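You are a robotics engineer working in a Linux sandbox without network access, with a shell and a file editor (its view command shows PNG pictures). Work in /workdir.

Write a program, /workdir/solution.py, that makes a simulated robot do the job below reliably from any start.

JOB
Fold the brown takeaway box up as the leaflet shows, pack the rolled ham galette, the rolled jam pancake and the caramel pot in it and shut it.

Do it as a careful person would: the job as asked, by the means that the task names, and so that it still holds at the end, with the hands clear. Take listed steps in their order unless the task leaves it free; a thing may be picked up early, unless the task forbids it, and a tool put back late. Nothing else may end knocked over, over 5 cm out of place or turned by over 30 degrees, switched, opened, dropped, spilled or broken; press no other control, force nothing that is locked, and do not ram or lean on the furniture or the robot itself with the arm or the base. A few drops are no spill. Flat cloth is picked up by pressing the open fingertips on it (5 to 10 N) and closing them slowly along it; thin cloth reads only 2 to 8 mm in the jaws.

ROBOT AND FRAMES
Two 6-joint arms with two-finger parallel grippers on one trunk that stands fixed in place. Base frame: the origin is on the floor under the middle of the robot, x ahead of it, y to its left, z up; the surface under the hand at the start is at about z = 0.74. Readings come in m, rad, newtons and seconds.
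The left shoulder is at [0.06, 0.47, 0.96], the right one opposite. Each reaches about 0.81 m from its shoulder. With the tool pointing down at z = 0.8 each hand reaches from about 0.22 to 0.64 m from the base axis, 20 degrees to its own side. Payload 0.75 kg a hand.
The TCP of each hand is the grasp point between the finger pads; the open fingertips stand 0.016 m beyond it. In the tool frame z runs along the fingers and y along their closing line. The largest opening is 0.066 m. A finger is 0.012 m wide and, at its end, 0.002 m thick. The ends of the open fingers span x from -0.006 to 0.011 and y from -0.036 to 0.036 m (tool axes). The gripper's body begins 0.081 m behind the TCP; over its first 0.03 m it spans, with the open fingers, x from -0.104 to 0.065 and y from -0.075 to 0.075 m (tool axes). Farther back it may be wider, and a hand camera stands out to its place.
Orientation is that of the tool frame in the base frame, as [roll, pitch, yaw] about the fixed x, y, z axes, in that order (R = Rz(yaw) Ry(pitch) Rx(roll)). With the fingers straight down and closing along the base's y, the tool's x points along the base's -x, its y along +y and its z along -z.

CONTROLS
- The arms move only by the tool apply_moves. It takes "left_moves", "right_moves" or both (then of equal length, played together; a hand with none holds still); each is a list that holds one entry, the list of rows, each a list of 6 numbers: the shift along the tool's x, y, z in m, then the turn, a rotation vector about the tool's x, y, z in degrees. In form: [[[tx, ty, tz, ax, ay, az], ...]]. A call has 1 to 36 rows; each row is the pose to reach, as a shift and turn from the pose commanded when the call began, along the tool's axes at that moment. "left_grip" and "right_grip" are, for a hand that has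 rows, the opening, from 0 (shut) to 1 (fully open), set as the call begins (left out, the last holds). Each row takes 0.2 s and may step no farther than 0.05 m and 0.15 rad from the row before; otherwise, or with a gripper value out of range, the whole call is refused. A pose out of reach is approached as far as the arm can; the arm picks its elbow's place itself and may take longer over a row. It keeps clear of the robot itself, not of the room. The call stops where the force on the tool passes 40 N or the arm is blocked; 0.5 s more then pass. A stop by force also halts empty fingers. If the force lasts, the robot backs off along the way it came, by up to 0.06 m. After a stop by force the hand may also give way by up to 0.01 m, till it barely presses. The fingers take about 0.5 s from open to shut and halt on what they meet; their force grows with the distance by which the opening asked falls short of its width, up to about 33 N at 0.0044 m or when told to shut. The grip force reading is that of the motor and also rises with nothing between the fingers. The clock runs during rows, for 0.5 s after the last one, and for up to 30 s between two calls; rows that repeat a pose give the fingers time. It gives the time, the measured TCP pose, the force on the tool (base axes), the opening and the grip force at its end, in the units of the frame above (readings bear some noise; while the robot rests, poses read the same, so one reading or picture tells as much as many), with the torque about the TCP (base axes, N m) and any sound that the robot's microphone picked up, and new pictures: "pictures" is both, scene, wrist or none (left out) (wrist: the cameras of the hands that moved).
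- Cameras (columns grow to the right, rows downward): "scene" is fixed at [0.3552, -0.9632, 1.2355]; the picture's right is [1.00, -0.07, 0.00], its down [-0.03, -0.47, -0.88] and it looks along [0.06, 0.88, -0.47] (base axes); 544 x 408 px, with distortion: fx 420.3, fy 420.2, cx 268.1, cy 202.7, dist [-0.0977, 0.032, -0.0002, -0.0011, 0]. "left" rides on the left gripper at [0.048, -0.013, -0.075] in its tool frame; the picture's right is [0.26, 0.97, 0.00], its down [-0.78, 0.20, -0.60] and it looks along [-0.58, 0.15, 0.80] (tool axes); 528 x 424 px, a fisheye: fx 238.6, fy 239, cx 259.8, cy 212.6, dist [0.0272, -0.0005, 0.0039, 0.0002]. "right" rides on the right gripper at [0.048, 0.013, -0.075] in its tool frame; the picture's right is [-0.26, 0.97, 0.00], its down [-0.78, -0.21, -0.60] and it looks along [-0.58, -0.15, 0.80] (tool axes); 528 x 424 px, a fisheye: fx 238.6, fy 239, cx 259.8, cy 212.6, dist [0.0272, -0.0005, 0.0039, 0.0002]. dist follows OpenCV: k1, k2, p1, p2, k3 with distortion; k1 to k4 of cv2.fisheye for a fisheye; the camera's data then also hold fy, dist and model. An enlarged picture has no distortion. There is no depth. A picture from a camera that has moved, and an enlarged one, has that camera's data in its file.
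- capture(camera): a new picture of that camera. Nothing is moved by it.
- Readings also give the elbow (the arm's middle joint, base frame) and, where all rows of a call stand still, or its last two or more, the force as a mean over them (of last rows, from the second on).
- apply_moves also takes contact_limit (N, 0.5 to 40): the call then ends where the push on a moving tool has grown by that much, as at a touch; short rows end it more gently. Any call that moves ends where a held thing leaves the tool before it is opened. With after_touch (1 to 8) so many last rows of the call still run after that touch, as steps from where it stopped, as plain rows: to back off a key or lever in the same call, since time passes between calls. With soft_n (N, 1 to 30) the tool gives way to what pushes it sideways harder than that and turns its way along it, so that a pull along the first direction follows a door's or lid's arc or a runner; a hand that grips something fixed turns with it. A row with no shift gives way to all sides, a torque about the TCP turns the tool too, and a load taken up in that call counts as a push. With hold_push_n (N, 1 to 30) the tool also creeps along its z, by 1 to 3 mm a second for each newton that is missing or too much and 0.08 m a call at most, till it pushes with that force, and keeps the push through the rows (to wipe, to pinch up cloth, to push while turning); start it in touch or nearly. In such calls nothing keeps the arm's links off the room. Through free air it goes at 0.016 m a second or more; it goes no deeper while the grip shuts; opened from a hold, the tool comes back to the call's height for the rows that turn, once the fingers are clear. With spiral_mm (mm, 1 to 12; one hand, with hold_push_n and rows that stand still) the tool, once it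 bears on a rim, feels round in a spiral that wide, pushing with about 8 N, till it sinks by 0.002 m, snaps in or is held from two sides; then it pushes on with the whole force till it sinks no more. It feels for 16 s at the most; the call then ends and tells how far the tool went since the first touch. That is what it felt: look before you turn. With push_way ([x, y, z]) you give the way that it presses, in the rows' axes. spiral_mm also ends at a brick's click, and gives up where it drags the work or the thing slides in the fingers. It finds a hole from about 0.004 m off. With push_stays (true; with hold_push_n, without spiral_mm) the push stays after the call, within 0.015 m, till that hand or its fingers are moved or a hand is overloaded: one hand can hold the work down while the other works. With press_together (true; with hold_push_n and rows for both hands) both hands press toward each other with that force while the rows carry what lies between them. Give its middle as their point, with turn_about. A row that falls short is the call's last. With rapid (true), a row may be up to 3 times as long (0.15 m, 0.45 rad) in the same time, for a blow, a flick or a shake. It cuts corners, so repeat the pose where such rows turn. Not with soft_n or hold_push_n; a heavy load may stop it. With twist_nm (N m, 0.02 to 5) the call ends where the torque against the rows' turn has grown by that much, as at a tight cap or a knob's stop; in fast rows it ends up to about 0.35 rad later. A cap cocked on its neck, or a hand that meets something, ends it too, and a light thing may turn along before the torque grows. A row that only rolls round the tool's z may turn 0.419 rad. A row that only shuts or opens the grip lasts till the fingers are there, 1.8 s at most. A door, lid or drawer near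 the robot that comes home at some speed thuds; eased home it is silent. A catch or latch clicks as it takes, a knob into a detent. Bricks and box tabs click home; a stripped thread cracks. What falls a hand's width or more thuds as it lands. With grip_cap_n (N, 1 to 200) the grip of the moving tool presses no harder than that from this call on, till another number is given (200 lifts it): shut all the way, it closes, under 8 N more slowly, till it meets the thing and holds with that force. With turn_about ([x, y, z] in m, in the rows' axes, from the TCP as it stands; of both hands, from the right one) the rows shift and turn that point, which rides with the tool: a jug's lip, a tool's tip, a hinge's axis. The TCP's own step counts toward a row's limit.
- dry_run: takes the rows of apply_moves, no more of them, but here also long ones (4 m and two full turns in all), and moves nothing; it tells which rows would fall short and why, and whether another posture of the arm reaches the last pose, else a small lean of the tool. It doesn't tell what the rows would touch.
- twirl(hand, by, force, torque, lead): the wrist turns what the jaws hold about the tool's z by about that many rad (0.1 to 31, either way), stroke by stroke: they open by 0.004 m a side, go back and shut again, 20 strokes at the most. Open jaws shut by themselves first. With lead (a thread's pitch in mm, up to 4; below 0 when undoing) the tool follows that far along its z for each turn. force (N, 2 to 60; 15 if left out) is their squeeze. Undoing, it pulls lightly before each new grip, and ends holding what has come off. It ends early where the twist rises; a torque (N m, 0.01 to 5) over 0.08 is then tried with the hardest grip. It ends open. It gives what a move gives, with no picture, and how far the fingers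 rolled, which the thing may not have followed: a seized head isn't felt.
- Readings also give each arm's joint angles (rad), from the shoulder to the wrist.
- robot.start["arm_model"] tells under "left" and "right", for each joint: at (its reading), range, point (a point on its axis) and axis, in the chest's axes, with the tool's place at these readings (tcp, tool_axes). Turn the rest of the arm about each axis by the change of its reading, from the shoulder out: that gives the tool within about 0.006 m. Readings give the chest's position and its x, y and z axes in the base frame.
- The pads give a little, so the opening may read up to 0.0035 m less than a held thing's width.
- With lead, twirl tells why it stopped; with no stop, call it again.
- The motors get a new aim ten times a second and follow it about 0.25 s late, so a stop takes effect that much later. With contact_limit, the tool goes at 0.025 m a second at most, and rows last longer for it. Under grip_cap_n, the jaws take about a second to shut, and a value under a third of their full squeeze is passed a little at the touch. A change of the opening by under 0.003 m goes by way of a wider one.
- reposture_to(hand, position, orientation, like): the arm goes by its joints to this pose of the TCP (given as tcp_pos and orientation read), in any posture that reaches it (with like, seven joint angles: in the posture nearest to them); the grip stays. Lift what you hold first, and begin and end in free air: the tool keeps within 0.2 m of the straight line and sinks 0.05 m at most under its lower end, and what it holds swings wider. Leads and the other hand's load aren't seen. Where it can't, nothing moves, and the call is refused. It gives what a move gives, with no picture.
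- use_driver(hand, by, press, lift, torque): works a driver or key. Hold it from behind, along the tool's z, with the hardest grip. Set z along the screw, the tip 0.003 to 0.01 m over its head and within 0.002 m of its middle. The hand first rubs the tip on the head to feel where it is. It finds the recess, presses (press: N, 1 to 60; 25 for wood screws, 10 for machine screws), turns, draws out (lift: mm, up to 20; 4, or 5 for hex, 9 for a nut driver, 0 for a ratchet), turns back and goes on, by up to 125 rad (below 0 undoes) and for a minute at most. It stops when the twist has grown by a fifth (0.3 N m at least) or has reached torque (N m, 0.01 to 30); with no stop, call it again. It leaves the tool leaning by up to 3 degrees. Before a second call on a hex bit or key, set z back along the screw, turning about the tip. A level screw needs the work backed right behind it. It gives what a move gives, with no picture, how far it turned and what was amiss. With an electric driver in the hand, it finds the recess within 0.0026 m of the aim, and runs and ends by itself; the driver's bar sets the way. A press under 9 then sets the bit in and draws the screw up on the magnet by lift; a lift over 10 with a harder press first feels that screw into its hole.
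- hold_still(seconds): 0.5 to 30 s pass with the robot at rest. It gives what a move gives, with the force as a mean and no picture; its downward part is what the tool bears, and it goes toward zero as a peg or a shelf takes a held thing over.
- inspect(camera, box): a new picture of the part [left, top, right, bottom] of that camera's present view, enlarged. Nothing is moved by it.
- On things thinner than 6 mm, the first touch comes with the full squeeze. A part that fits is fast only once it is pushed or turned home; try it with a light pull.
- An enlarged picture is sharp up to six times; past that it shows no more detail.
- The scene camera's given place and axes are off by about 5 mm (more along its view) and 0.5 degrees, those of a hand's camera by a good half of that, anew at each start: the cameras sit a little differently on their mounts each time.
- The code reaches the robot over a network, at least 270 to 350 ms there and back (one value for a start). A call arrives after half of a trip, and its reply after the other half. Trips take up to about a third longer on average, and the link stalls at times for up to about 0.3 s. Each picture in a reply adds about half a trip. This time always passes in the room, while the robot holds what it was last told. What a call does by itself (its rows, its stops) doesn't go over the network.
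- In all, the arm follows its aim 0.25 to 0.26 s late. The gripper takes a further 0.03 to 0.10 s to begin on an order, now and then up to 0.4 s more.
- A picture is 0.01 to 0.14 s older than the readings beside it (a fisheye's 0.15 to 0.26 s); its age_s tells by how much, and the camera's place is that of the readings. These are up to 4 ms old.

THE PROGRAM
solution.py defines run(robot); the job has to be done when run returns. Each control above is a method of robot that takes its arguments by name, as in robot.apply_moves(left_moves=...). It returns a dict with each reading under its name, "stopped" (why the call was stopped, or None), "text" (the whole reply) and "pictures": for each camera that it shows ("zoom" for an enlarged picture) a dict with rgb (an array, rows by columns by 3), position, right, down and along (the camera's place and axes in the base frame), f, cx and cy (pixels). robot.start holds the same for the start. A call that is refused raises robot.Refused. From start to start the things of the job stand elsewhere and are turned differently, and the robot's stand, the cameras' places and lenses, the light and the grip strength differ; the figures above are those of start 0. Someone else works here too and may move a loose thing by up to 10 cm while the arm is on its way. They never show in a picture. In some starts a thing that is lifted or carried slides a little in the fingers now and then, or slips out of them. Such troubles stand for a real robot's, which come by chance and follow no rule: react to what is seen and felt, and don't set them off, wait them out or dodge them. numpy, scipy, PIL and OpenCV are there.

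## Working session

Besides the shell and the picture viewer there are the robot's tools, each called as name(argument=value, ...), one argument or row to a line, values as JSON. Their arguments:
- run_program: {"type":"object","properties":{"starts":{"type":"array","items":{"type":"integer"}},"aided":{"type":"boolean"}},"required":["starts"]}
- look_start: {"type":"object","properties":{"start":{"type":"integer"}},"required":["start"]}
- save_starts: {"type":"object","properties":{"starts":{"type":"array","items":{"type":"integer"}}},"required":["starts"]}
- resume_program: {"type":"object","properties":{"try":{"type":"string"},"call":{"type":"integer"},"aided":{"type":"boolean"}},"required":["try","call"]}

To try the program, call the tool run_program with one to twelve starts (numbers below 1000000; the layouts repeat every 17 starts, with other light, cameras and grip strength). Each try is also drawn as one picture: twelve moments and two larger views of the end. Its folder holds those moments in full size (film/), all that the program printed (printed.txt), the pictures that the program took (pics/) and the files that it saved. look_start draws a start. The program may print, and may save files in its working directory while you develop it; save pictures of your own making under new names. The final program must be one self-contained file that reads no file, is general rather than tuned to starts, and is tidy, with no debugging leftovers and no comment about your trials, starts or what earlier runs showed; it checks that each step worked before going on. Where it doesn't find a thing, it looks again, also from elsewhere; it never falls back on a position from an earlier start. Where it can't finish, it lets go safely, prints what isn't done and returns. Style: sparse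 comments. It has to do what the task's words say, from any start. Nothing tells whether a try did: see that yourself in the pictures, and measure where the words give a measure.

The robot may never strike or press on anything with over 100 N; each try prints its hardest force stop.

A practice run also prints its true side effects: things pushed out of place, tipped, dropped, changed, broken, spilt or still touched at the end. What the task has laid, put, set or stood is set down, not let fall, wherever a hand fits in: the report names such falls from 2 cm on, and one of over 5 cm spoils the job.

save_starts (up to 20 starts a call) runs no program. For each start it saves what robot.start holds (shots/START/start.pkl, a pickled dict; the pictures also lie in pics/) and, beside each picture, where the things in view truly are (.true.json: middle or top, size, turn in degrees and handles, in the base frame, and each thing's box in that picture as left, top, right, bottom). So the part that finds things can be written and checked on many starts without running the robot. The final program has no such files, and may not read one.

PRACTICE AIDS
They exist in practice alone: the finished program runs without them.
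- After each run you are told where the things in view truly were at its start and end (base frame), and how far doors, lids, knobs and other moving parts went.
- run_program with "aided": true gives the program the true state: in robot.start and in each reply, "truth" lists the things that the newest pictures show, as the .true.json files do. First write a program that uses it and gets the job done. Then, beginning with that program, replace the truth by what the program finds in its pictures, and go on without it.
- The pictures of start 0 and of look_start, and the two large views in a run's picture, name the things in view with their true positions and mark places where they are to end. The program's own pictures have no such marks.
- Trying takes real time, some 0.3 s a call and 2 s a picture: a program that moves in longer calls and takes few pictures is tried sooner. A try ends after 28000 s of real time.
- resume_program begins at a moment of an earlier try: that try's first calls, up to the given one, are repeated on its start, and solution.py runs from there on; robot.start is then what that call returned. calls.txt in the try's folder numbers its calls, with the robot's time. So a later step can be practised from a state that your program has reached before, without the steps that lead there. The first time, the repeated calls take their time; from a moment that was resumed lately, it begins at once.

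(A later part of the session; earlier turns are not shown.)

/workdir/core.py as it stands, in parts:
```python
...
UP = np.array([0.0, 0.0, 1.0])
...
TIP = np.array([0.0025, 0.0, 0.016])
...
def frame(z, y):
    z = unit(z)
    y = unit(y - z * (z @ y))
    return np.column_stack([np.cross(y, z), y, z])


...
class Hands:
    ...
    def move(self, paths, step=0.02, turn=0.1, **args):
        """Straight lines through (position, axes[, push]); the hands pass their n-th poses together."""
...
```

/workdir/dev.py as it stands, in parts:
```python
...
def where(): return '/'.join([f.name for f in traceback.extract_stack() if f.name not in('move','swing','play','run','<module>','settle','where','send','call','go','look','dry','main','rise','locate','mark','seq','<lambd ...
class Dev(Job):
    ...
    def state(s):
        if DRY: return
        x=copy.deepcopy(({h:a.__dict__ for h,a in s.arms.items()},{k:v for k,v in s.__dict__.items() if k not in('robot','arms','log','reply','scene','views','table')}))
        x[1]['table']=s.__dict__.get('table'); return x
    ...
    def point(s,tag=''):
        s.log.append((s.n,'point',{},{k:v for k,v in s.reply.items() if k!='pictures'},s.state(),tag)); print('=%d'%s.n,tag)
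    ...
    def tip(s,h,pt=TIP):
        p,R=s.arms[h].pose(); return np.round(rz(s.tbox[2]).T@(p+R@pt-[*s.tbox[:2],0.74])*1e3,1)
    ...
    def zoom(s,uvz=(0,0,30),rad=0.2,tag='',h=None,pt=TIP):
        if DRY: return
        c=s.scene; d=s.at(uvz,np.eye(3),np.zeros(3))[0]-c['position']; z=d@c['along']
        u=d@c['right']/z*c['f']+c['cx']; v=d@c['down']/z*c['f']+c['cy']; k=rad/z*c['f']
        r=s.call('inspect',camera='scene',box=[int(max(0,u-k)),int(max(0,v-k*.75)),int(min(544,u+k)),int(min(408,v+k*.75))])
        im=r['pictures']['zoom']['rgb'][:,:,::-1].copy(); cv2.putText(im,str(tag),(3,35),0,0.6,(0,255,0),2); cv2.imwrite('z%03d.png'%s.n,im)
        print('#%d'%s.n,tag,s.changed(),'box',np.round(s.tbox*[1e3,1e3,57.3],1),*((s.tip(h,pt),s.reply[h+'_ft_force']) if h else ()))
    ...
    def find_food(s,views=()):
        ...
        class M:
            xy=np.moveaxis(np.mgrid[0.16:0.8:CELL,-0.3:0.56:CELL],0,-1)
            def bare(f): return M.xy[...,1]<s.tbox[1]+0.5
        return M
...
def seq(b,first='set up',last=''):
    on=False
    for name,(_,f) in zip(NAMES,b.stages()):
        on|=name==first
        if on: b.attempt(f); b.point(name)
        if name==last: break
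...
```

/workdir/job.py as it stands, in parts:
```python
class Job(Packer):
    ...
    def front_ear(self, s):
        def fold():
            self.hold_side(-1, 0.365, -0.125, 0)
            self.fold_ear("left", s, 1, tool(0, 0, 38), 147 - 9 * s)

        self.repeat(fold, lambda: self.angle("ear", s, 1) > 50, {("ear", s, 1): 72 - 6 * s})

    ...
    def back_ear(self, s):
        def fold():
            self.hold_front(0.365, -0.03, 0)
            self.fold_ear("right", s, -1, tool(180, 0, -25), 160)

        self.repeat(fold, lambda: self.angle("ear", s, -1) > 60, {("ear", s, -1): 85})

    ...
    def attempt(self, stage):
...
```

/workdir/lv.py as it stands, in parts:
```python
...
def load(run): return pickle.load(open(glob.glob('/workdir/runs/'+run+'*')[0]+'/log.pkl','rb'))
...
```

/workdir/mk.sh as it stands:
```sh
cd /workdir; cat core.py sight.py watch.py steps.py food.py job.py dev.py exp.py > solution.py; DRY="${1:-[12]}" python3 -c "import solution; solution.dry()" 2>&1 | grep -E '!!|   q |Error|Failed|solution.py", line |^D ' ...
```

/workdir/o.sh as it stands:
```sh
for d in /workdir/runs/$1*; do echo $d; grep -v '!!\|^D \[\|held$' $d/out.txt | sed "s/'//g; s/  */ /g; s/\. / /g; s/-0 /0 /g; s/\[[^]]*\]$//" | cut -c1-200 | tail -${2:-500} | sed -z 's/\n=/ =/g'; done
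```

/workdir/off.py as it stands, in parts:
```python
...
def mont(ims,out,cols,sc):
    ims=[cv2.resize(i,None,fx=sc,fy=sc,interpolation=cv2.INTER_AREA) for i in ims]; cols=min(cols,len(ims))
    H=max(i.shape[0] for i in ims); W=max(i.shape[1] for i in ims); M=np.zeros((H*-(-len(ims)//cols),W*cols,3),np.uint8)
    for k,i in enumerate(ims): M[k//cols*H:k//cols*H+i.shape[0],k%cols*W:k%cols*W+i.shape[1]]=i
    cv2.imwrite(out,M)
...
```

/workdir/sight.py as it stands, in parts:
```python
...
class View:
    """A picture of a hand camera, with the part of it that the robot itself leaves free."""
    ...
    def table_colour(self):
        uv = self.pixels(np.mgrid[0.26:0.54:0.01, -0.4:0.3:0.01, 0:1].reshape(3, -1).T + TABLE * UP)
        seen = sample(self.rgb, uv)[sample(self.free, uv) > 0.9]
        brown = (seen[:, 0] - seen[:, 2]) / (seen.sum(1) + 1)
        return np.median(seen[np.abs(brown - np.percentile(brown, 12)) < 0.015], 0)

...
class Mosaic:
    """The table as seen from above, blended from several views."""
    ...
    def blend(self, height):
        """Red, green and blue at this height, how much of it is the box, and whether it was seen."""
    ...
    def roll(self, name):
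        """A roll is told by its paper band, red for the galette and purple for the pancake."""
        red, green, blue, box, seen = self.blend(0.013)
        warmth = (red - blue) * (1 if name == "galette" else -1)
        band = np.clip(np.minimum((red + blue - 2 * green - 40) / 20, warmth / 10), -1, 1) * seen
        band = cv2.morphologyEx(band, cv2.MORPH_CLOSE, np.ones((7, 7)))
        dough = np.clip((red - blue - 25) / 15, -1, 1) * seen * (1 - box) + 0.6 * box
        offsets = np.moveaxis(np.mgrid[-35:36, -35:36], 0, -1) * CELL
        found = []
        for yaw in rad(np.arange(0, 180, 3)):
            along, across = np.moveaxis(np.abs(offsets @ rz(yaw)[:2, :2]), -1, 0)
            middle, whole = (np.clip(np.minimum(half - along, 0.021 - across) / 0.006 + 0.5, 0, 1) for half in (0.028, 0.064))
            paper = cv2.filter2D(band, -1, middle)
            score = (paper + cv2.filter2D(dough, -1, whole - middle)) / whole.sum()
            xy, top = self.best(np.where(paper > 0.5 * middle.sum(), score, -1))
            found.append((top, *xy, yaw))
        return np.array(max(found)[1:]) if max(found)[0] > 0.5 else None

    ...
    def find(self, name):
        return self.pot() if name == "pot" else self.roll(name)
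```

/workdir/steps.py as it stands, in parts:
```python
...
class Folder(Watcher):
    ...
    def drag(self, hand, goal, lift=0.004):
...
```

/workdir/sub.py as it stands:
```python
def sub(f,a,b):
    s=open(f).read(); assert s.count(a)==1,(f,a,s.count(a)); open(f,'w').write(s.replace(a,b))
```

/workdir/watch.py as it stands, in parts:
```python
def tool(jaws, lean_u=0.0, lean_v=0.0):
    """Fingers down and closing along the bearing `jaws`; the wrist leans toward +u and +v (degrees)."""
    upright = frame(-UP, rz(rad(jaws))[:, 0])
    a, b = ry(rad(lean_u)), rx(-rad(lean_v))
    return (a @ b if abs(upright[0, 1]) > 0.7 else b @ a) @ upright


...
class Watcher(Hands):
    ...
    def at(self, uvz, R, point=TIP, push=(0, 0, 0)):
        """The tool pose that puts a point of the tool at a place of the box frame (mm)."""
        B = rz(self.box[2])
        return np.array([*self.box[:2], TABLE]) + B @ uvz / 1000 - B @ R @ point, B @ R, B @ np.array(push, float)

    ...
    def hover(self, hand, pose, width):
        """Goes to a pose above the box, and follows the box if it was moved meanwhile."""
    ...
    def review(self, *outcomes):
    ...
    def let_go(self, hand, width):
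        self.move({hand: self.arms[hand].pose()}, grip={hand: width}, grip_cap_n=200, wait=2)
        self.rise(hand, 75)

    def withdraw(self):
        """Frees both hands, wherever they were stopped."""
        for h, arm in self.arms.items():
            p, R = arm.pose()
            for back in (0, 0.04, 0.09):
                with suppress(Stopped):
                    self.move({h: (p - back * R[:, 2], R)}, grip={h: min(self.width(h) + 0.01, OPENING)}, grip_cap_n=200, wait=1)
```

View /tmp/m.png

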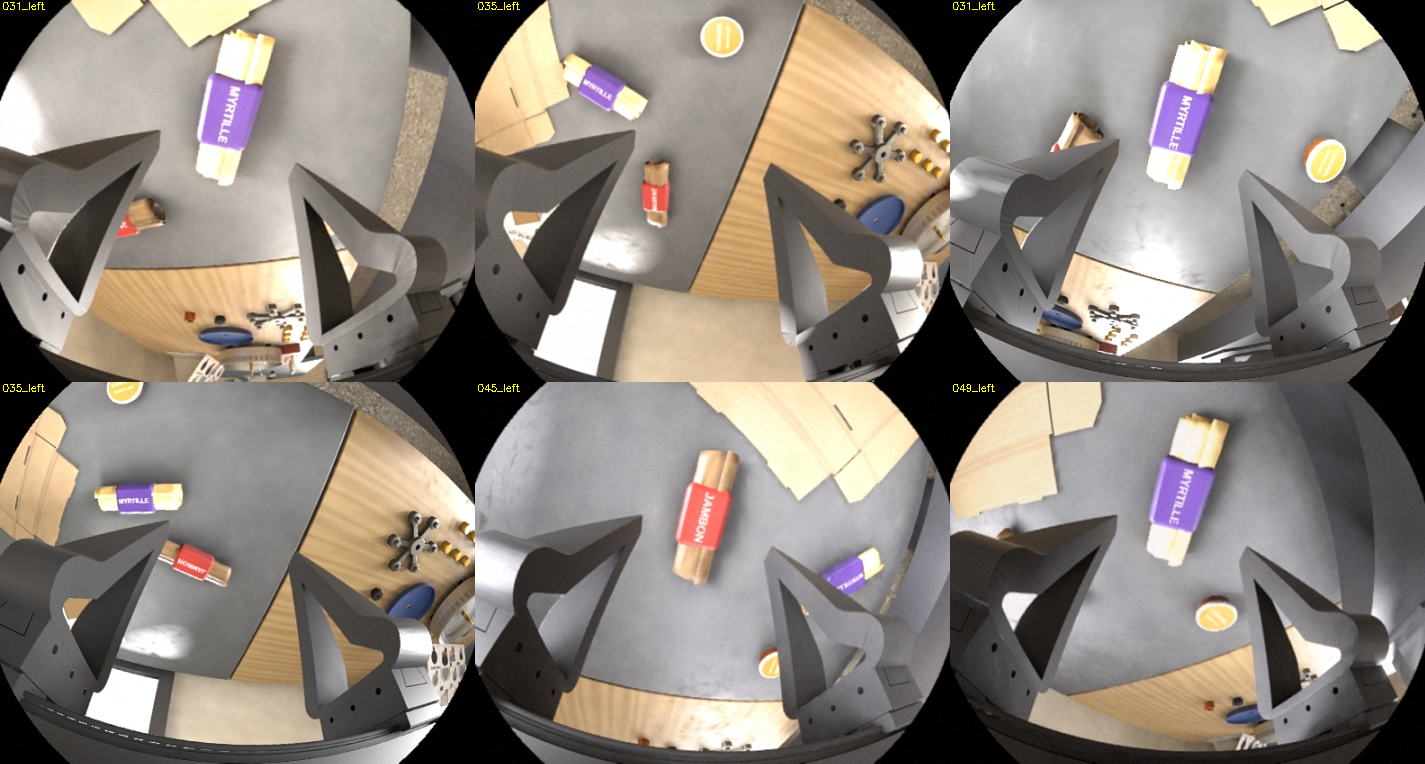

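```bash
cd /workdir && sh o.sh 070_start19; sh o.sh 070_start45
```

```text
/workdir/runs/070_start19
gauge  =29 set up
D carry pot [311 139 0.] -> [340 240 0.] lean 0 off 0 cpu 25
F34 pot true [311 138 749 36 0] uv [-106 237.] err 0 0 0 True
S39 seen None true 1 z 10 tilt 0
F44 pot true [340 242 749 37 0] uv [-90 344.] err 0 0 0 True
L66 Sp24 @360 -125 0 e 0 0 0.3 
L79 Sp70 @358 -123 0 e 0 0 0.2  =79 far side
L88 Sp90 @425 -124 -7 e -1 0 -0.1 
L91 @426 -124 -7 e -1 4 0.2 
L99 Sp70 @422 -120 -7 e -1 0 -0.0 
D stop the ear was missed
D stop the ear was missed
D stop the ear was missed
L190 Sp90 @450 -124 -7 e 0 0 -0.0 127 0.84 
L193 @450 -124 -7 e 1 4 -0.1 90 0.75 
L201 Sp70 @447 -120 -7 e -1 1 0.3 239 0.90 
EXC 215 Failed(the card does not stay as folded) 
/workdir/runs/070_start45
gauge  =14 set up
D carry galette [552 100 108.] -> [490 180 120.] lean 24 off -2 cpu 9
F20 galette true [552 102 752 109 0] uv [192 308.] err 0 0 -1 True
S25 seen 4 true 3 z 12 tilt 0
F30 galette true [489 182 752 121 0] uv [149 400.] err 0 0 -1 True
D carry pancake [367 132 150.] -> [370 165 90.] lean 0 off 0 cpu 10
F33 pancake true [366 132 752 -30 0] uv [ 18 378.] err 3 0 0 True
S38 seen -1 true 2 z 13 tilt 0
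F43 pancake true [370 169 752 -90 0] uv [ 30 414.] err 2 -1 0 True
D carry pot [418 32 0.] -> [565 240 180.] lean 7 off 0 cpu 11
F46 pot true [419 31 749 -15 0] uv [ 47 268.] err 0 1 0 True
S51 seen None true 1 z 10 tilt 0
F56 pot true [563 241 749 -15 0] uv [234 441.] err 1 0 0 True
L78 Sp24 @357 -127 1 e 0 0 -0.0 
L91 Sp71 @353 -124 0 e 0 0 -0.1  =91 far side
L100 Sp89 @418 -123 -6 e -1 0 -0.0 
L103 @418 -123 -6 e -1 3 0.3 
L111 Sp71 @414 -120 -6 e 0 0 -0.1 
L128 Sn17 @416 -123 -8 e 0 0 -0.2 
L141 Sn66 @415 -119 -7 e 0 0 0.1  =141 near side
L150 Sn89 @368 -124 0 e 0 0 -0.1 
L158 Sp65 EFp66 @368 -124 0 e 0 0 0.1  =158 far front ear
L169 EFn80 @368 -123 0 e 0 0 0.3  =169 near front ear
L183 F41 EFn86 Sp62 @365 -123 0 e 0 -1 -0.1  =183 front wall
 >> 193 let_go stopped in row 1 (right hand): the force on the tool passed its limit at 42 N (the readings are from
D stop stopped in row 1 (right hand): the force on the tool passed its limit at 42 N (the readings are from after the stop); the commanded pose is now the measured one
L206 Sn66 F51 EFn80 T36 Sp71 I6 EFp74 @376 -76 -3 e 0 0 0.2 236 0.86 {I: (25, 6)}
L209 @376 -77 -3 e 1 4 -0.1 {I: (25, 6), T: (1, 36)}
L215 Sn89 EFn86 @365 -74 0 e 0 6 -0.0 {I: (24, 6), T: (1, 36)}
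 >> 221 let_go stopped in row 2 (right hand): the force on the tool passed its limit at 40 N (the readings are from
D stop stopped in row 2 (right hand): the force on the tool passed its limit at 40 N (the readings are from after the stop); the commanded pose is now the measured one
L234 Sn66 EFn80 @375 -77 -1 e 0 0 -0.1 227 0.84 {I: (32, 6)}
L237 @375 -77 -1 e 0 4 -0.1 {I: (23, 6), T: (21, 37)}
L243 Sn88 EFn86 @367 -76 0 e 0 6 -0.1 {I: (23, 6), T: (21, 36)}
 >> 249 let_go stopped in row 2 (right hand): the force on the tool passed its limit at 45 N (the readings are from
D stop stopped in row 2 (right hand): the force on the tool passed its limit at 45 N (the readings are from after the stop); the commanded pose is now the measured one
L262 Sn66 EFn80 @377 -88 -3 e 0 -1 -0.1 226 0.84 {I: (33, 5)}
L265 @378 -88 -3 e 0 3 -0.1 {I: (20, 5), T: (18, 37)}
L271 Sn89 EFn86 @368 -72 0 e 0 3 -0.3 {I: (20, 5), T: (18, 36)}
 >> 277 let_go stopped in row 2 (right hand): the force on the tool passed its limit at 40 N (the readings are from
D stop stopped in row 2 (right hand): the force on the tool passed its limit at 40 N (the readings are from after the stop); the commanded pose is now the measured one
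L290 Sn66 EFn80 @376 -92 -3 e 1 1 -0.2 290 0.87 {I: (31, 7)}
EXC 290 Failed(the card does not stay as folded) 
```

```bash
cd /workdir && sh o.sh 070_start24; sh o.sh 070_start31
```

```text
/workdir/runs/070_start24
gauge  =14 set up
D carry pancake [370 115 87.] -> [415 165 60.] lean 0 off 0 cpu 9
F20 pancake true [369 114 752 86 0] uv [-90 281.] err 0 2 -2 True
S25 seen 3 true -2 z 14 tilt 0
F30 pancake true [416 162 752 61 0] uv [-58 340.] err 1 2 -1 True
L52 Sp24 @355 -123 0 e -1 0 0.1 
L65 Sp71 @352 -120 0 e 0 0 -0.0  =65 far side
L74 Sp89 @423 -123 -8 e 0 0 -0.0 
L85 Sp71 @420 -120 -8 e 1 0 0.2 
D stop the ear was missed
D stop the ear was missed
L150 Sn23 @449 -120 -9 e 0 0 -0.1 
L163 Sn68 @446 -117 -8 e 0 0 0.1  =163 near side
L172 Sn88 @367 -124 0 e 0 0 -0.2 
L180 Sp65 EFp65 @367 -125 0 e -1 0 -0.1  =180 far front ear
L191 EFn79 @367 -125 0 e 0 1 -0.3  =191 near front ear
L205 EFn84 F40 Sp62 @366 -127 -1 e -1 1 -0.1  =205 front wall
#215 curl Sn92 I17 EFn90 F91 T65 Sp77 EFp128 box [367.2 -68.8 -1 ] [10.8 62.6 51.4] 
#218 alone box [367.8 -69 -1.1] [10.2 62.4 50 ] 
#223 changed Sn88 T74 Sp91 EFp90 box [365.8 -69 -1.1] [ 9.9 61.7 45.9] 
#226 roll I22 T92 box [366 -69 -1.3] [ 9.7 63.2 34.8] 
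#231 roll I42 F88 box [367.8 -70.4 -0.3] [ 4.9 66.1 24.3] 
#238 roll I55 box [371 -72 0.] [ 2.7 70.3 18 ] 
#240 roll I64 T96 box [371 -72.6 0.2] [ 3.2 74.2 16.7] 
#242 shut I82 T84 box [371 -72 0.] [ 3.2 75.9 17.6] 
D stop test
L253 Sn69 I41 EFn79 F52 T55 Sp71 EFp78 @365 -76 -1 e 0 -1 -0.1 
L256 @366 -76 -1 e 0 -2 -0.1 {I: (53, 41)}
L262 Sn89 EFn86 @368 -67 -1 e 0 0 -0.0 {I: (53, 41)}
#268 curl Sn92 I28 EFn90 F84 T68 Sp83 EFp137 box [370 -65 -1.3] [ 6.1 45.7 68.8] 
 >> 269 let_go stopped in row 2 (right hand): the force on the tool passed its limit at 40 N (the readings are from
D stop stopped in row 2 (right hand): the force on the tool passed its limit at 40 N (the readings are from after the stop); the commanded pose is now the measured one
L282 Sn68 I36 EFn78 F52 T56 Sp71 EFp82 @369 -69 -1 e 0 -1 0.1 
L285 @370 -68 -1 e 0 -2 -0.1 {T: (31, 56)}
L291 Sn89 EFn86 @367 -67 -1 e -1 -1 0.2 {T: (31, 56)}
#297 curl Sn92 I27 EFn90 F88 T70 Sp87 EFp144 box [368.8 -65.4 -1 ] [ 5.9 44.6 68 ] 
#300 alone Sn87 box [369 -65 -1.3] [ 5.5 44 67.7] 
#305 changed Sp92 EFp148 box [368.2 -65 -1.8] [ 5.9 44.4 67.2] 
#308 roll I24 T73 Sp89 EFp144 box [368.6 -64.8 -1.6] [ 6.3 45.1 61.1] 
#310 roll EFn93 box [368.8 -64.8 -1.6] [ 6.3 46.7 57.8] 
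#312 roll I20 EFn96 F91 box [368.8 -64.8 -1.6] [ 6.3 48.8 56.6] 
 >> 313 roll_front stopped in row 2 (left hand): the force on the tool passed its limit at 40 N (the readings are from 
D stop stopped in row 2 (left hand): the force on the tool passed its limit at 40 N (the readings are from after the stop); the commanded pose is now the measured one
L326 Sn68 I40 EFn79 F52 T56 Sp71 EFp88 @365 -68 -1 e -1 -1 -0.1 
L335 Sn89 EFn86 @366 -67 0 e 0 -1 0.1 
#341 curl Sn92 I27 EFn90 F84 T73 Sp90 EFp148 box [367.8 -65.8 0.3] [ 7.4 47 67.7] 
#344 alone Sn86 box [367.8 -65.8 0.3] [ 7.2 46.9 67.7] 
#349 changed box [367 -66 0.] [ 7.9 47.1 67.3] 
#352 roll EFp144 box [367 -66 0.] [ 8.8 47.5 61.2] 
#354 roll I24 box [367 -66 0.] [ 8.7 48.7 58.1] 
#356 roll EFn94 F88 EFp147 box [368 -66 0.] [ 7.9 50.5 56.4] 
 >> 357 roll_front stopped in row 2 (left hand): the force on the tool passed its limit at 40 N (the readings are from 
D stop stopped in row 2 (left hand): the force on the tool passed its limit at 40 N (the readings are from after the stop); the commanded pose is now the measured one
L370 Sn68 I40 EFn78 F52 T56 Sp71 EFp89 @364 -69 0 e 0 0 -0.1 {EFp: (76, 89)}
EXC 370 Failed(the card does not stay as folded) 
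/workdir/runs/070_start31
gauge  =14 set up
D carry galette [539 76 12.] -> [475 165 240.] lean 32 off -3 cpu 9
F19 galette true [538 74 752 13 0] uv [152 228.] err 0 2 -1 True
S24 seen 0 true 2 z 12 tilt 0
F29 galette true [476 164 752 61 0] uv [ 54 278.] err 0 2 -1 True
D carry pot [242 202 0.] -> [280 255 0.] lean 0 off 0 cpu 10
F32 pot true [242 202 749 41 0] uv [-170 200.] err 0 0 0 True
S37 seen None true 0 z 11 tilt 0
F42 pot true [279 257 749 42 0] uv [-164 266.] err 0 1 0 True
L64 Sp23 @353 -132 1 e 0 0 0.1 
L77 Sp71 @352 -130 1 e 0 -1 0.2  =77 far side
L86 Sp90 @405 -123 -7 e -1 0 0.2 
L89 @405 -123 -7 e -1 2 0.2 
L97 Sp71 @402 -120 -7 e 0 1 0.3 
L111 Sn23 @412 -119 -7 e 0 1 0.3 
L114 @412 -119 -7 e 0 2 0.1 
L124 Sn68 @411 -116 -6 e 0 1 0.2  =124 near side
L133 Sn89 @369 -121 0 e 0 1 0.2 
L141 Sp65 EFp65 @369 -120 0 e 0 -1 0.5  =141 far front ear
L153 EFn81 @364 -124 0 e 0 0 0.3  =153 near front ear
L167 F42 Sp62 EFn85 @363 -124 0 e 0 1 0.3  =167 front wall
 >> 177 let_go stopped in row 2 (right hand): the force on the tool passed its limit at 40 N (the readings are from
D stop stopped in row 2 (right hand): the force on the tool passed its limit at 40 N (the readings are from after the stop); the commanded pose is now the measured one
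L190 I7 T36 F51 Sn68 Sp71 EFn81 EFp76 @370 -92 -1 e 0 1 0.1 {I: (22, 7), T: (23, 36)}
L193 @370 -92 -1 e 0 1 0.3 173 0.87 {T: (18, 36)}
L199 Sn89 EFn86 @369 -69 0 e -1 7 0.4 {T: (18, 36)}
L222 I109 T71 F90 Sp88 EFn90 EFp90 @372 -67 0 e -1 0 0.1 {I: (90, 109), T: (90, 71)}
 >> 225 seat_front heard: click, click
L234 I85 T94 @371 -68 0 e 0 1 0.2  =234 inner wall
L251 EBp86 @364 -30 -1 e 0 0 0.1  =251 far back ear
L262 EBn82 @363 -29 -1 e 0 1 0.1 125 0.87  =262 near back ear
L276 B7 L36 @364 -28 -1 e 0 1 0.3  =276 back wall
L295 L50 Wp58 K-3 @362 -28 -1 e 0 1 0.0 
L326 @365 -33 0 e 0 2 0.1 
EXC 336 Failed(the card does not stay as folded) 
```

```bash
cd /workdir && cat lg.py; cat lv.py; grep -n "inner wall\|front wall" runs/068_start*/out.txt runs/067_start*/out.txt | cut -c1-100
```

```text
import sys,glob
exec(open('/workdir/off.py').read()); exec(open('/workdir/dev.py').read())
d=glob.glob('/workdir/runs/'+sys.argv[1]+'*')[0]; a,b=int(sys.argv[2]),int(sys.argv[3]); hs=sys.argv[4] if len(sys.argv)>4 else 'lr'
L=pickle.load(open(d+'/log.pkl','rb'))
for n,name,k,r,st,w in L:
    if not(a<=n<=b) or name!='apply_moves': continue
    o='%d %s t%.0f'%(n,w.split('/')[-1][:10],r['time'])
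    for h in HANDS:
        if h[0] not in hs: continue
        arm=Arm(L[0][3],h); arm.__dict__.update(st[0][h]); box=st[1]['shape'][FLAT]
        f=lambda q:np.round(rz(box[2]).T@(arm.tip(q)-[*box[:2],0.74])*1e3).astype(int)
        o+=' %s%s %s%s w%.1f F%s'%(h[0],'*' if h+'_moves' in k else '',f(arm.q),f(arm.aim)-f(arm.q),r[h+'_gripper_width']*1e3,np.round(r[h+'_ft_force']).astype(int))
    print(re.sub(r'\[ +','[',re.sub(' +',' ',o)),(r['stopped'] or '')[:70],r.get('heard') or '')
# lv.py RUN n1,n2.. [refit]: draws the views of these locate calls
exec(open('/workdir/off.py').read()); exec(open('/workdir/dev.py').read())
def load(run): return pickle.load(open(glob.glob('/workdir/runs/'+run+'*')[0]+'/log.pkl','rb'))
def setup(L,n,kind='locate'):
    i=[i for i,e in enumerate(L) if e[0]==n and e[1]==kind][0]; e=L[i]
    class R: start=L[0][3]
    b=Job(R); [b.arms[h].__dict__.update(copy.deepcopy(e[4][0][h])) for h in HANDS]; b.__dict__.update({k:copy.copy(v) for k,v in e[4][1].items() if k!='table'}); b.reply=e[3]
    pics={}
    for x in L[i-3:i]: pics.update(x[3].get('pictures') or {})
    b.look=lambda h: View(dict(b.reply,pictures=pics),h,b.arms)
    return b,e[2]
if __name__=='__main__':
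    L=load(sys.argv[1]); ims=[]
    for n in eval(sys.argv[2]+','):
        b,k=setup(L,n); print(n,{a:(round(b.shape[SLOT[KEY[a]]]),t) for a,t in k['ang'].items() if abs(b.shape[SLOT[KEY[a]]]-t)>4})
        ims+=[draw(b.look(h),b.shape,f'{n} {h}',True) for h in k['hands']]
    mont(ims,'/tmp/m.png',2 if len(ims)<5 else 3,1 if len(ims)<5 else 0.8)
runs/068_start18/out.txt:28:=167 front wall
runs/068_start18/out.txt:36:=208 inner wall
runs/068_start22/out.txt:21:=152 front wall
runs/068_start22/out.txt:29:=196 inner wall
runs/068_start31/out.txt:36:=202 front wall
runs/068_start31/out.txt:44:=244 inner wall
runs/068_start37/out.txt:38:=187 front wall
runs/068_start37/out.txt:46:=231 inner wall
runs/068_start42/out.txt:33:=168 front wall
runs/068_start42/out.txt:41:=212 inner wall
runs/068_start50/out.txt:32:=180 front wall
runs/068_start50/out.txt:39:=221 inner wall
runs/067_start12/out.txt:27:=178 front wall
runs/067_start12/out.txt:44:=270 inner wall
runs/067_start6/out.txt:21:=164 front wall
runs/067_start6/out.txt:39:=258 inner wall
```

```bash
cd /workdir && python3 lg.py 068_start18 168 186 r; python3 lg.py 068_start31 203 222 r
```

```text
168 drag t384 r* [-91 59 12][0 0 0] w1.9 F[-4 -7 8]  
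169 hold t385 r* [-93 1 12][0 0 0] w1.9 F[3 5 5]  
172 lean_side t388 r* [-92 1 12][-2 -2 -8] w1.9 F[-10 -17 30]  
173 roll_front t393 r [-91 2 12][-3 -3 -8] w1.9 F[-8 -14 30]  
174 roll_front t396 r [-91 2 12][-3 -3 -8] w1.9 F[-7 -12 29]  
175 roll_front t400 r [-91 3 12][-3 -4 -8] w1.9 F[-7 -11 29]  
176 roll_front t402 r [-91 3 12][-3 -4 -8] w1.9 F[-6 -12 29]  
177 let_go t403 r* [-89 3 10][-2 0 2] w40.0 F[3 2 -8]  
178 let_go t405 r* [-90 2 74][-1 1 1] w40.0 F[1 0 -7]  
179 take_side t408 r* [103 -19 75][1 -1 0] w49.9 F[-9 -6 3]  
180 take_side t410 r* [95 -21 10][-1 1 2] w49.9 F[2 0 4]  
181 take_side t411 r* [94 -21 9][0 1 2] w1.9 F[3 0 6]  
182 lean_side t413 r* [94 -21 9][0 0 -5] w1.9 F[3 2 9]  
183 lean_side t415 r* [95 -21 9][-1 0 -5] w1.9 F[-10 -8 20]  
184 roll_front t416 r [95 -21 8][-1 0 -4] w1.9 F[-10 -7 20]  
185 roll_front t417 r [95 -21 8][-1 0 -4] w1.9 F[-9 -7 21]  
186 roll_front t419 r [95 -21 8][-1 0 -4] w1.9 F[-8 -6 20]  
203 drag t456 r* [-92 57 12][0 0 0] w1.9 F[-4 -7 7]  
204 hold t457 r* [-94 -1 12][0 0 0] w1.9 F[6 7 4]  
207 lean_side t460 r* [-92 0 12][-2 -2 -8] w1.9 F[-9 -12 28]  
208 roll_front t465 r [-92 1 11][-2 -3 -7] w1.9 F[-8 -10 26]  
209 roll_front t468 r [-92 1 12][-2 -3 -8] w1.9 F[-7 -10 28]  
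210 roll_front t472 r [-92 1 12][-2 -3 -8] w1.9 F[-6 -10 26]  
211 roll_front t474 r [-92 1 11][-2 -3 -7] w1.9 F[-7 -10 27]  
212 let_go t475 r* [-92 1 12][0 0 -1] w40.0 F[0 1 -6]  
213 let_go t477 r* [-90 1 75][-2 0 0] w40.0 F[0 0 -7]  
214 take_side t480 r* [105 -22 75][-1 2 0] w50.0 F[-11 -6 2]  
215 take_side t482 r* [94 -20 12][0 0 0] w50.0 F[2 1 4]  
216 take_side t484 r* [93 -21 9][1 1 2] w1.9 F[-6 -3 5]  
217 lean_side t486 r* [93 -21 9][1 0 -5] w1.9 F[4 2 10]  
218 lean_side t487 r* [93 -21 9][1 0 -5] w1.9 F[-14 -10 22]  
219 roll_front t489 r [94 -21 9][0 0 -5] w1.9 F[-11 -8 21]  
220 roll_front t490 r [94 -21 9][0 0 -5] w1.9 F[-10 -8 22]  
221 roll_front t491 r [96 -21 9][-2 0 -5] w1.9 F[-6 -3 1] stopped in row 2 (left hand): the held thing left the tool; the comman 
```

```bash
cd /workdir
cat > fb.py <<'E'
# food detector on saved pictures with nominal camera poses
exec(open('off.py').read())
def fake(png):
    j=json.load(open(png[:-4]+'.json')); v=View.__new__(View); rgb=cv2.imread(png)[:,:,::-1]; v.lens=dict(j,rgb=rgb)
    v.p=np.array(j['position']); v.R=frame(j['along'],np.array(j['down'])); v.rgb=cv2.GaussianBlur(rgb.astype(np.float32),(0,0),0.8)
    r,c=np.indices(rgb.shape[:2]); v.free=(np.hypot(c-j['cx'],r-j['cy'])<1.05*j['f']).astype(np.float32)
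    g=v.table_colour(); v.rgb*=g.mean()/g; red,green,blue=np.moveaxis(v.rgb,-1,0); red[:]=np.maximum(red,(rgb[...,0]>248)*(2*green-blue)); return v
ims=[]
for f in ['070_start27/pics/031','070_start30/pics/031','070_start32/pics/049','070_start32/pics/045']:
    v=fake('runs/'+f+'_left.png'); c=v.p[:2]+[0,0.04]; sh=np.zeros(20); sh[:3]=0.3,-2,0.74
    m=Mosaic([v],sh,c-0.17,c+0.17); m.views=[(v,0*v.free)]; R,G,B,box,seen=m.blend(0.013); print(np.median(G[seen]),m.find('pancake'),m.find('galette'))
    ims+=[np.dstack([B,G,R]).clip(0,255).astype(np.uint8),np.dstack([(R-B)*3]*3).clip(0,255).astype(np.uint8)]
mont(ims,'/tmp/m.png',4,1.6)
E
python3 fb.py
```

```text
169.42379760691145 None None
174.43623351976876 None None
154.20368194390198 None None
167.64233398417264 None [0.475 0.149 1.571]
```

View /tmp/m.png

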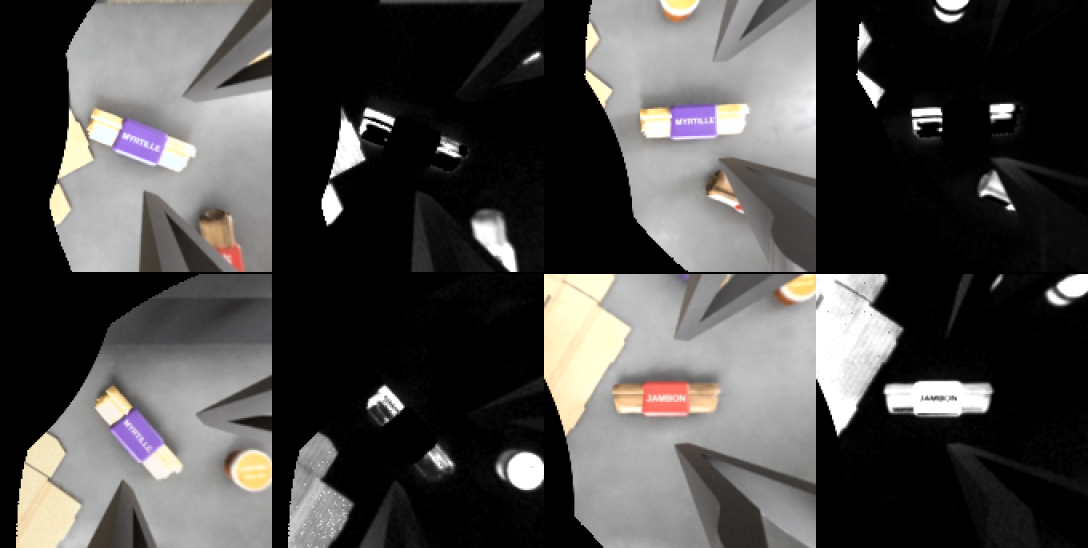

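```bash
cd /workdir && python3 - <<'E'
from sub import sub
sub('sight.py','''        dough = np.clip((red - blue - 25) / 15, -1, 1) * seen * (1 - box) + 0.6 * box
''','''        ground = cv2.medianBlur(np.where(seen, green, green.sum() / (seen.sum() + 1)).clip(0, 255).astype(np.uint8), 61)
        dough = np.clip((np.maximum(red - blue, green - ground) - 25) / 15, -1, 1) * seen * (1 - box) + 0.6 * box
''')
sub('sight.py','if max(found)[0] > 0.5 else None','if max(found)[0] > 0.4 else None')
sub('watch.py','''        self.move({hand: self.arms[hand].pose()}, grip={hand: width}, grip_cap_n=200, wait=2)
''','''        self.move({hand: self.arms[hand].pose()})
        self.move({hand: self.arms[hand].pose()}, grip={hand: width}, grip_cap_n=200, wait=2)
''')
sub('dev.py',"if k not in('robot','arms','log','reply','scene','views','table')","if k not in('robot','arms','log','reply','scene','views','table') and not callable(v)")
sub('dev.py',"def bare(f):","def bare(f):")
sub('job.py',"147 - 9 * s)","151 - 13 * s)")
sub('job.py',"tool(180, 0, -25), 160)","tool(180, 0, -25), 172)")
sub('job.py','''{("ear", s, -1): 85}''','''{("ear", s, -1): 90}''')
sub('job.py','''72 - 6 * s''','''75 - 9 * s''')
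E
sed -i 's/m.find(.pancake.),m.find(.galette.))/m.find("pancake"),m.find("galette"))/' fb.py; python3 fb.py
cat > exp.py <<'E'
MARK=()
def pinch2(self,s,lean,force,widths,cap=200):
    h, width = "right", 0.060
    pose = lambda z, lean, force=0: self.at((s * 120.5, -104, z), tool(180, s * lean), TIP, -force * UP)
    self.hover(h, lambda: pose(70, 2), width)
    self.move({h: [pose(z, lean) for z in (25, 15, 10, 7)]}, free=True)
    self.move({h: [pose(4,lean),pose(1.5,lean,force)]}, step=0.002)
    st=lambda: '%.1f/%.1f/%d'%(self.width(h)*1e3,self.tip(h)[2],self.reply['right_ft_force'][2])
    o=[st()]
    for w in widths:
        self.move({h: pose(1,lean,force)}, grip={h: w/1e3}, wait=1); o.append(st())
    self.move({h: pose(-1.5,0,4)},step=0.002,turn=0.02); o.append(st())
    self.move({h: pose(-1.5,0,4)}, grip={h: 0.042}, wait=2); o.append(st())
    print('P',s,lean,force,' '.join(o),'OK' if self.width(h)>0.0438 else 'MISS')
    self.let_go(h,0.052)
def go(b):
    seq(b,last='set up')
    b.attempt(b.fetch_blank); b.point('fetched')
    b.drag('right',b.stations[-1]); b.let_go('right',0.052); b.review(); b.point('near station')
    W=(48.4,47.6,46.8,46)
    for lean,force in ((2,1),(2,4),(1.3,2),(2.7,2)):
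        try: pinch2(b,-1,lean,force,W)
        except Stopped as e: print('stop',e); b.withdraw()
    for lean,force in ((2,1),(2,4)):
        try: pinch2(b,1,lean,force,W)
        except Stopped as e: print('stop',e); b.withdraw()
E
sh mk.sh "[2,7,10,15]"
```

```text
169.42379760691145 [0.384 0.098 1.204] None
174.43623351976876 [0.409 0.127 1.623] None
154.20368194390198 [0.287 0.173 0.733] None
167.64233398417264 None [0.475 0.149 1.571]
D start 2
D carry pot [311. 138.  36.] -> [370. 225.  30.] lean 0 off 0 cpu 0
D time 257
D start 7
D carry pancake [369. 114.  86.] -> [415. 165.  60.] lean 0 off 0 cpu 1
D carry pot [341. 234.  78.] -> [355. 240.  90.] lean 0 off 0 cpu 1
D time 280
D start 10
D carry pancake [383.  99.  67.] -> [385. 165.  90.] lean 0 off 0 cpu 2
D carry pot [ 288.  238. -166.] -> [295. 255. 180.] lean 0 off 0 cpu 2
D time 286
D start 15
D carry galette [511. 106.  90.] -> [475. 150.  90.] lean 15 off -1 cpu 3
D carry pancake [283. 174.  41.] -> [370. 180.  90.] lean 0 off 0 cpu 3
D time 284
```

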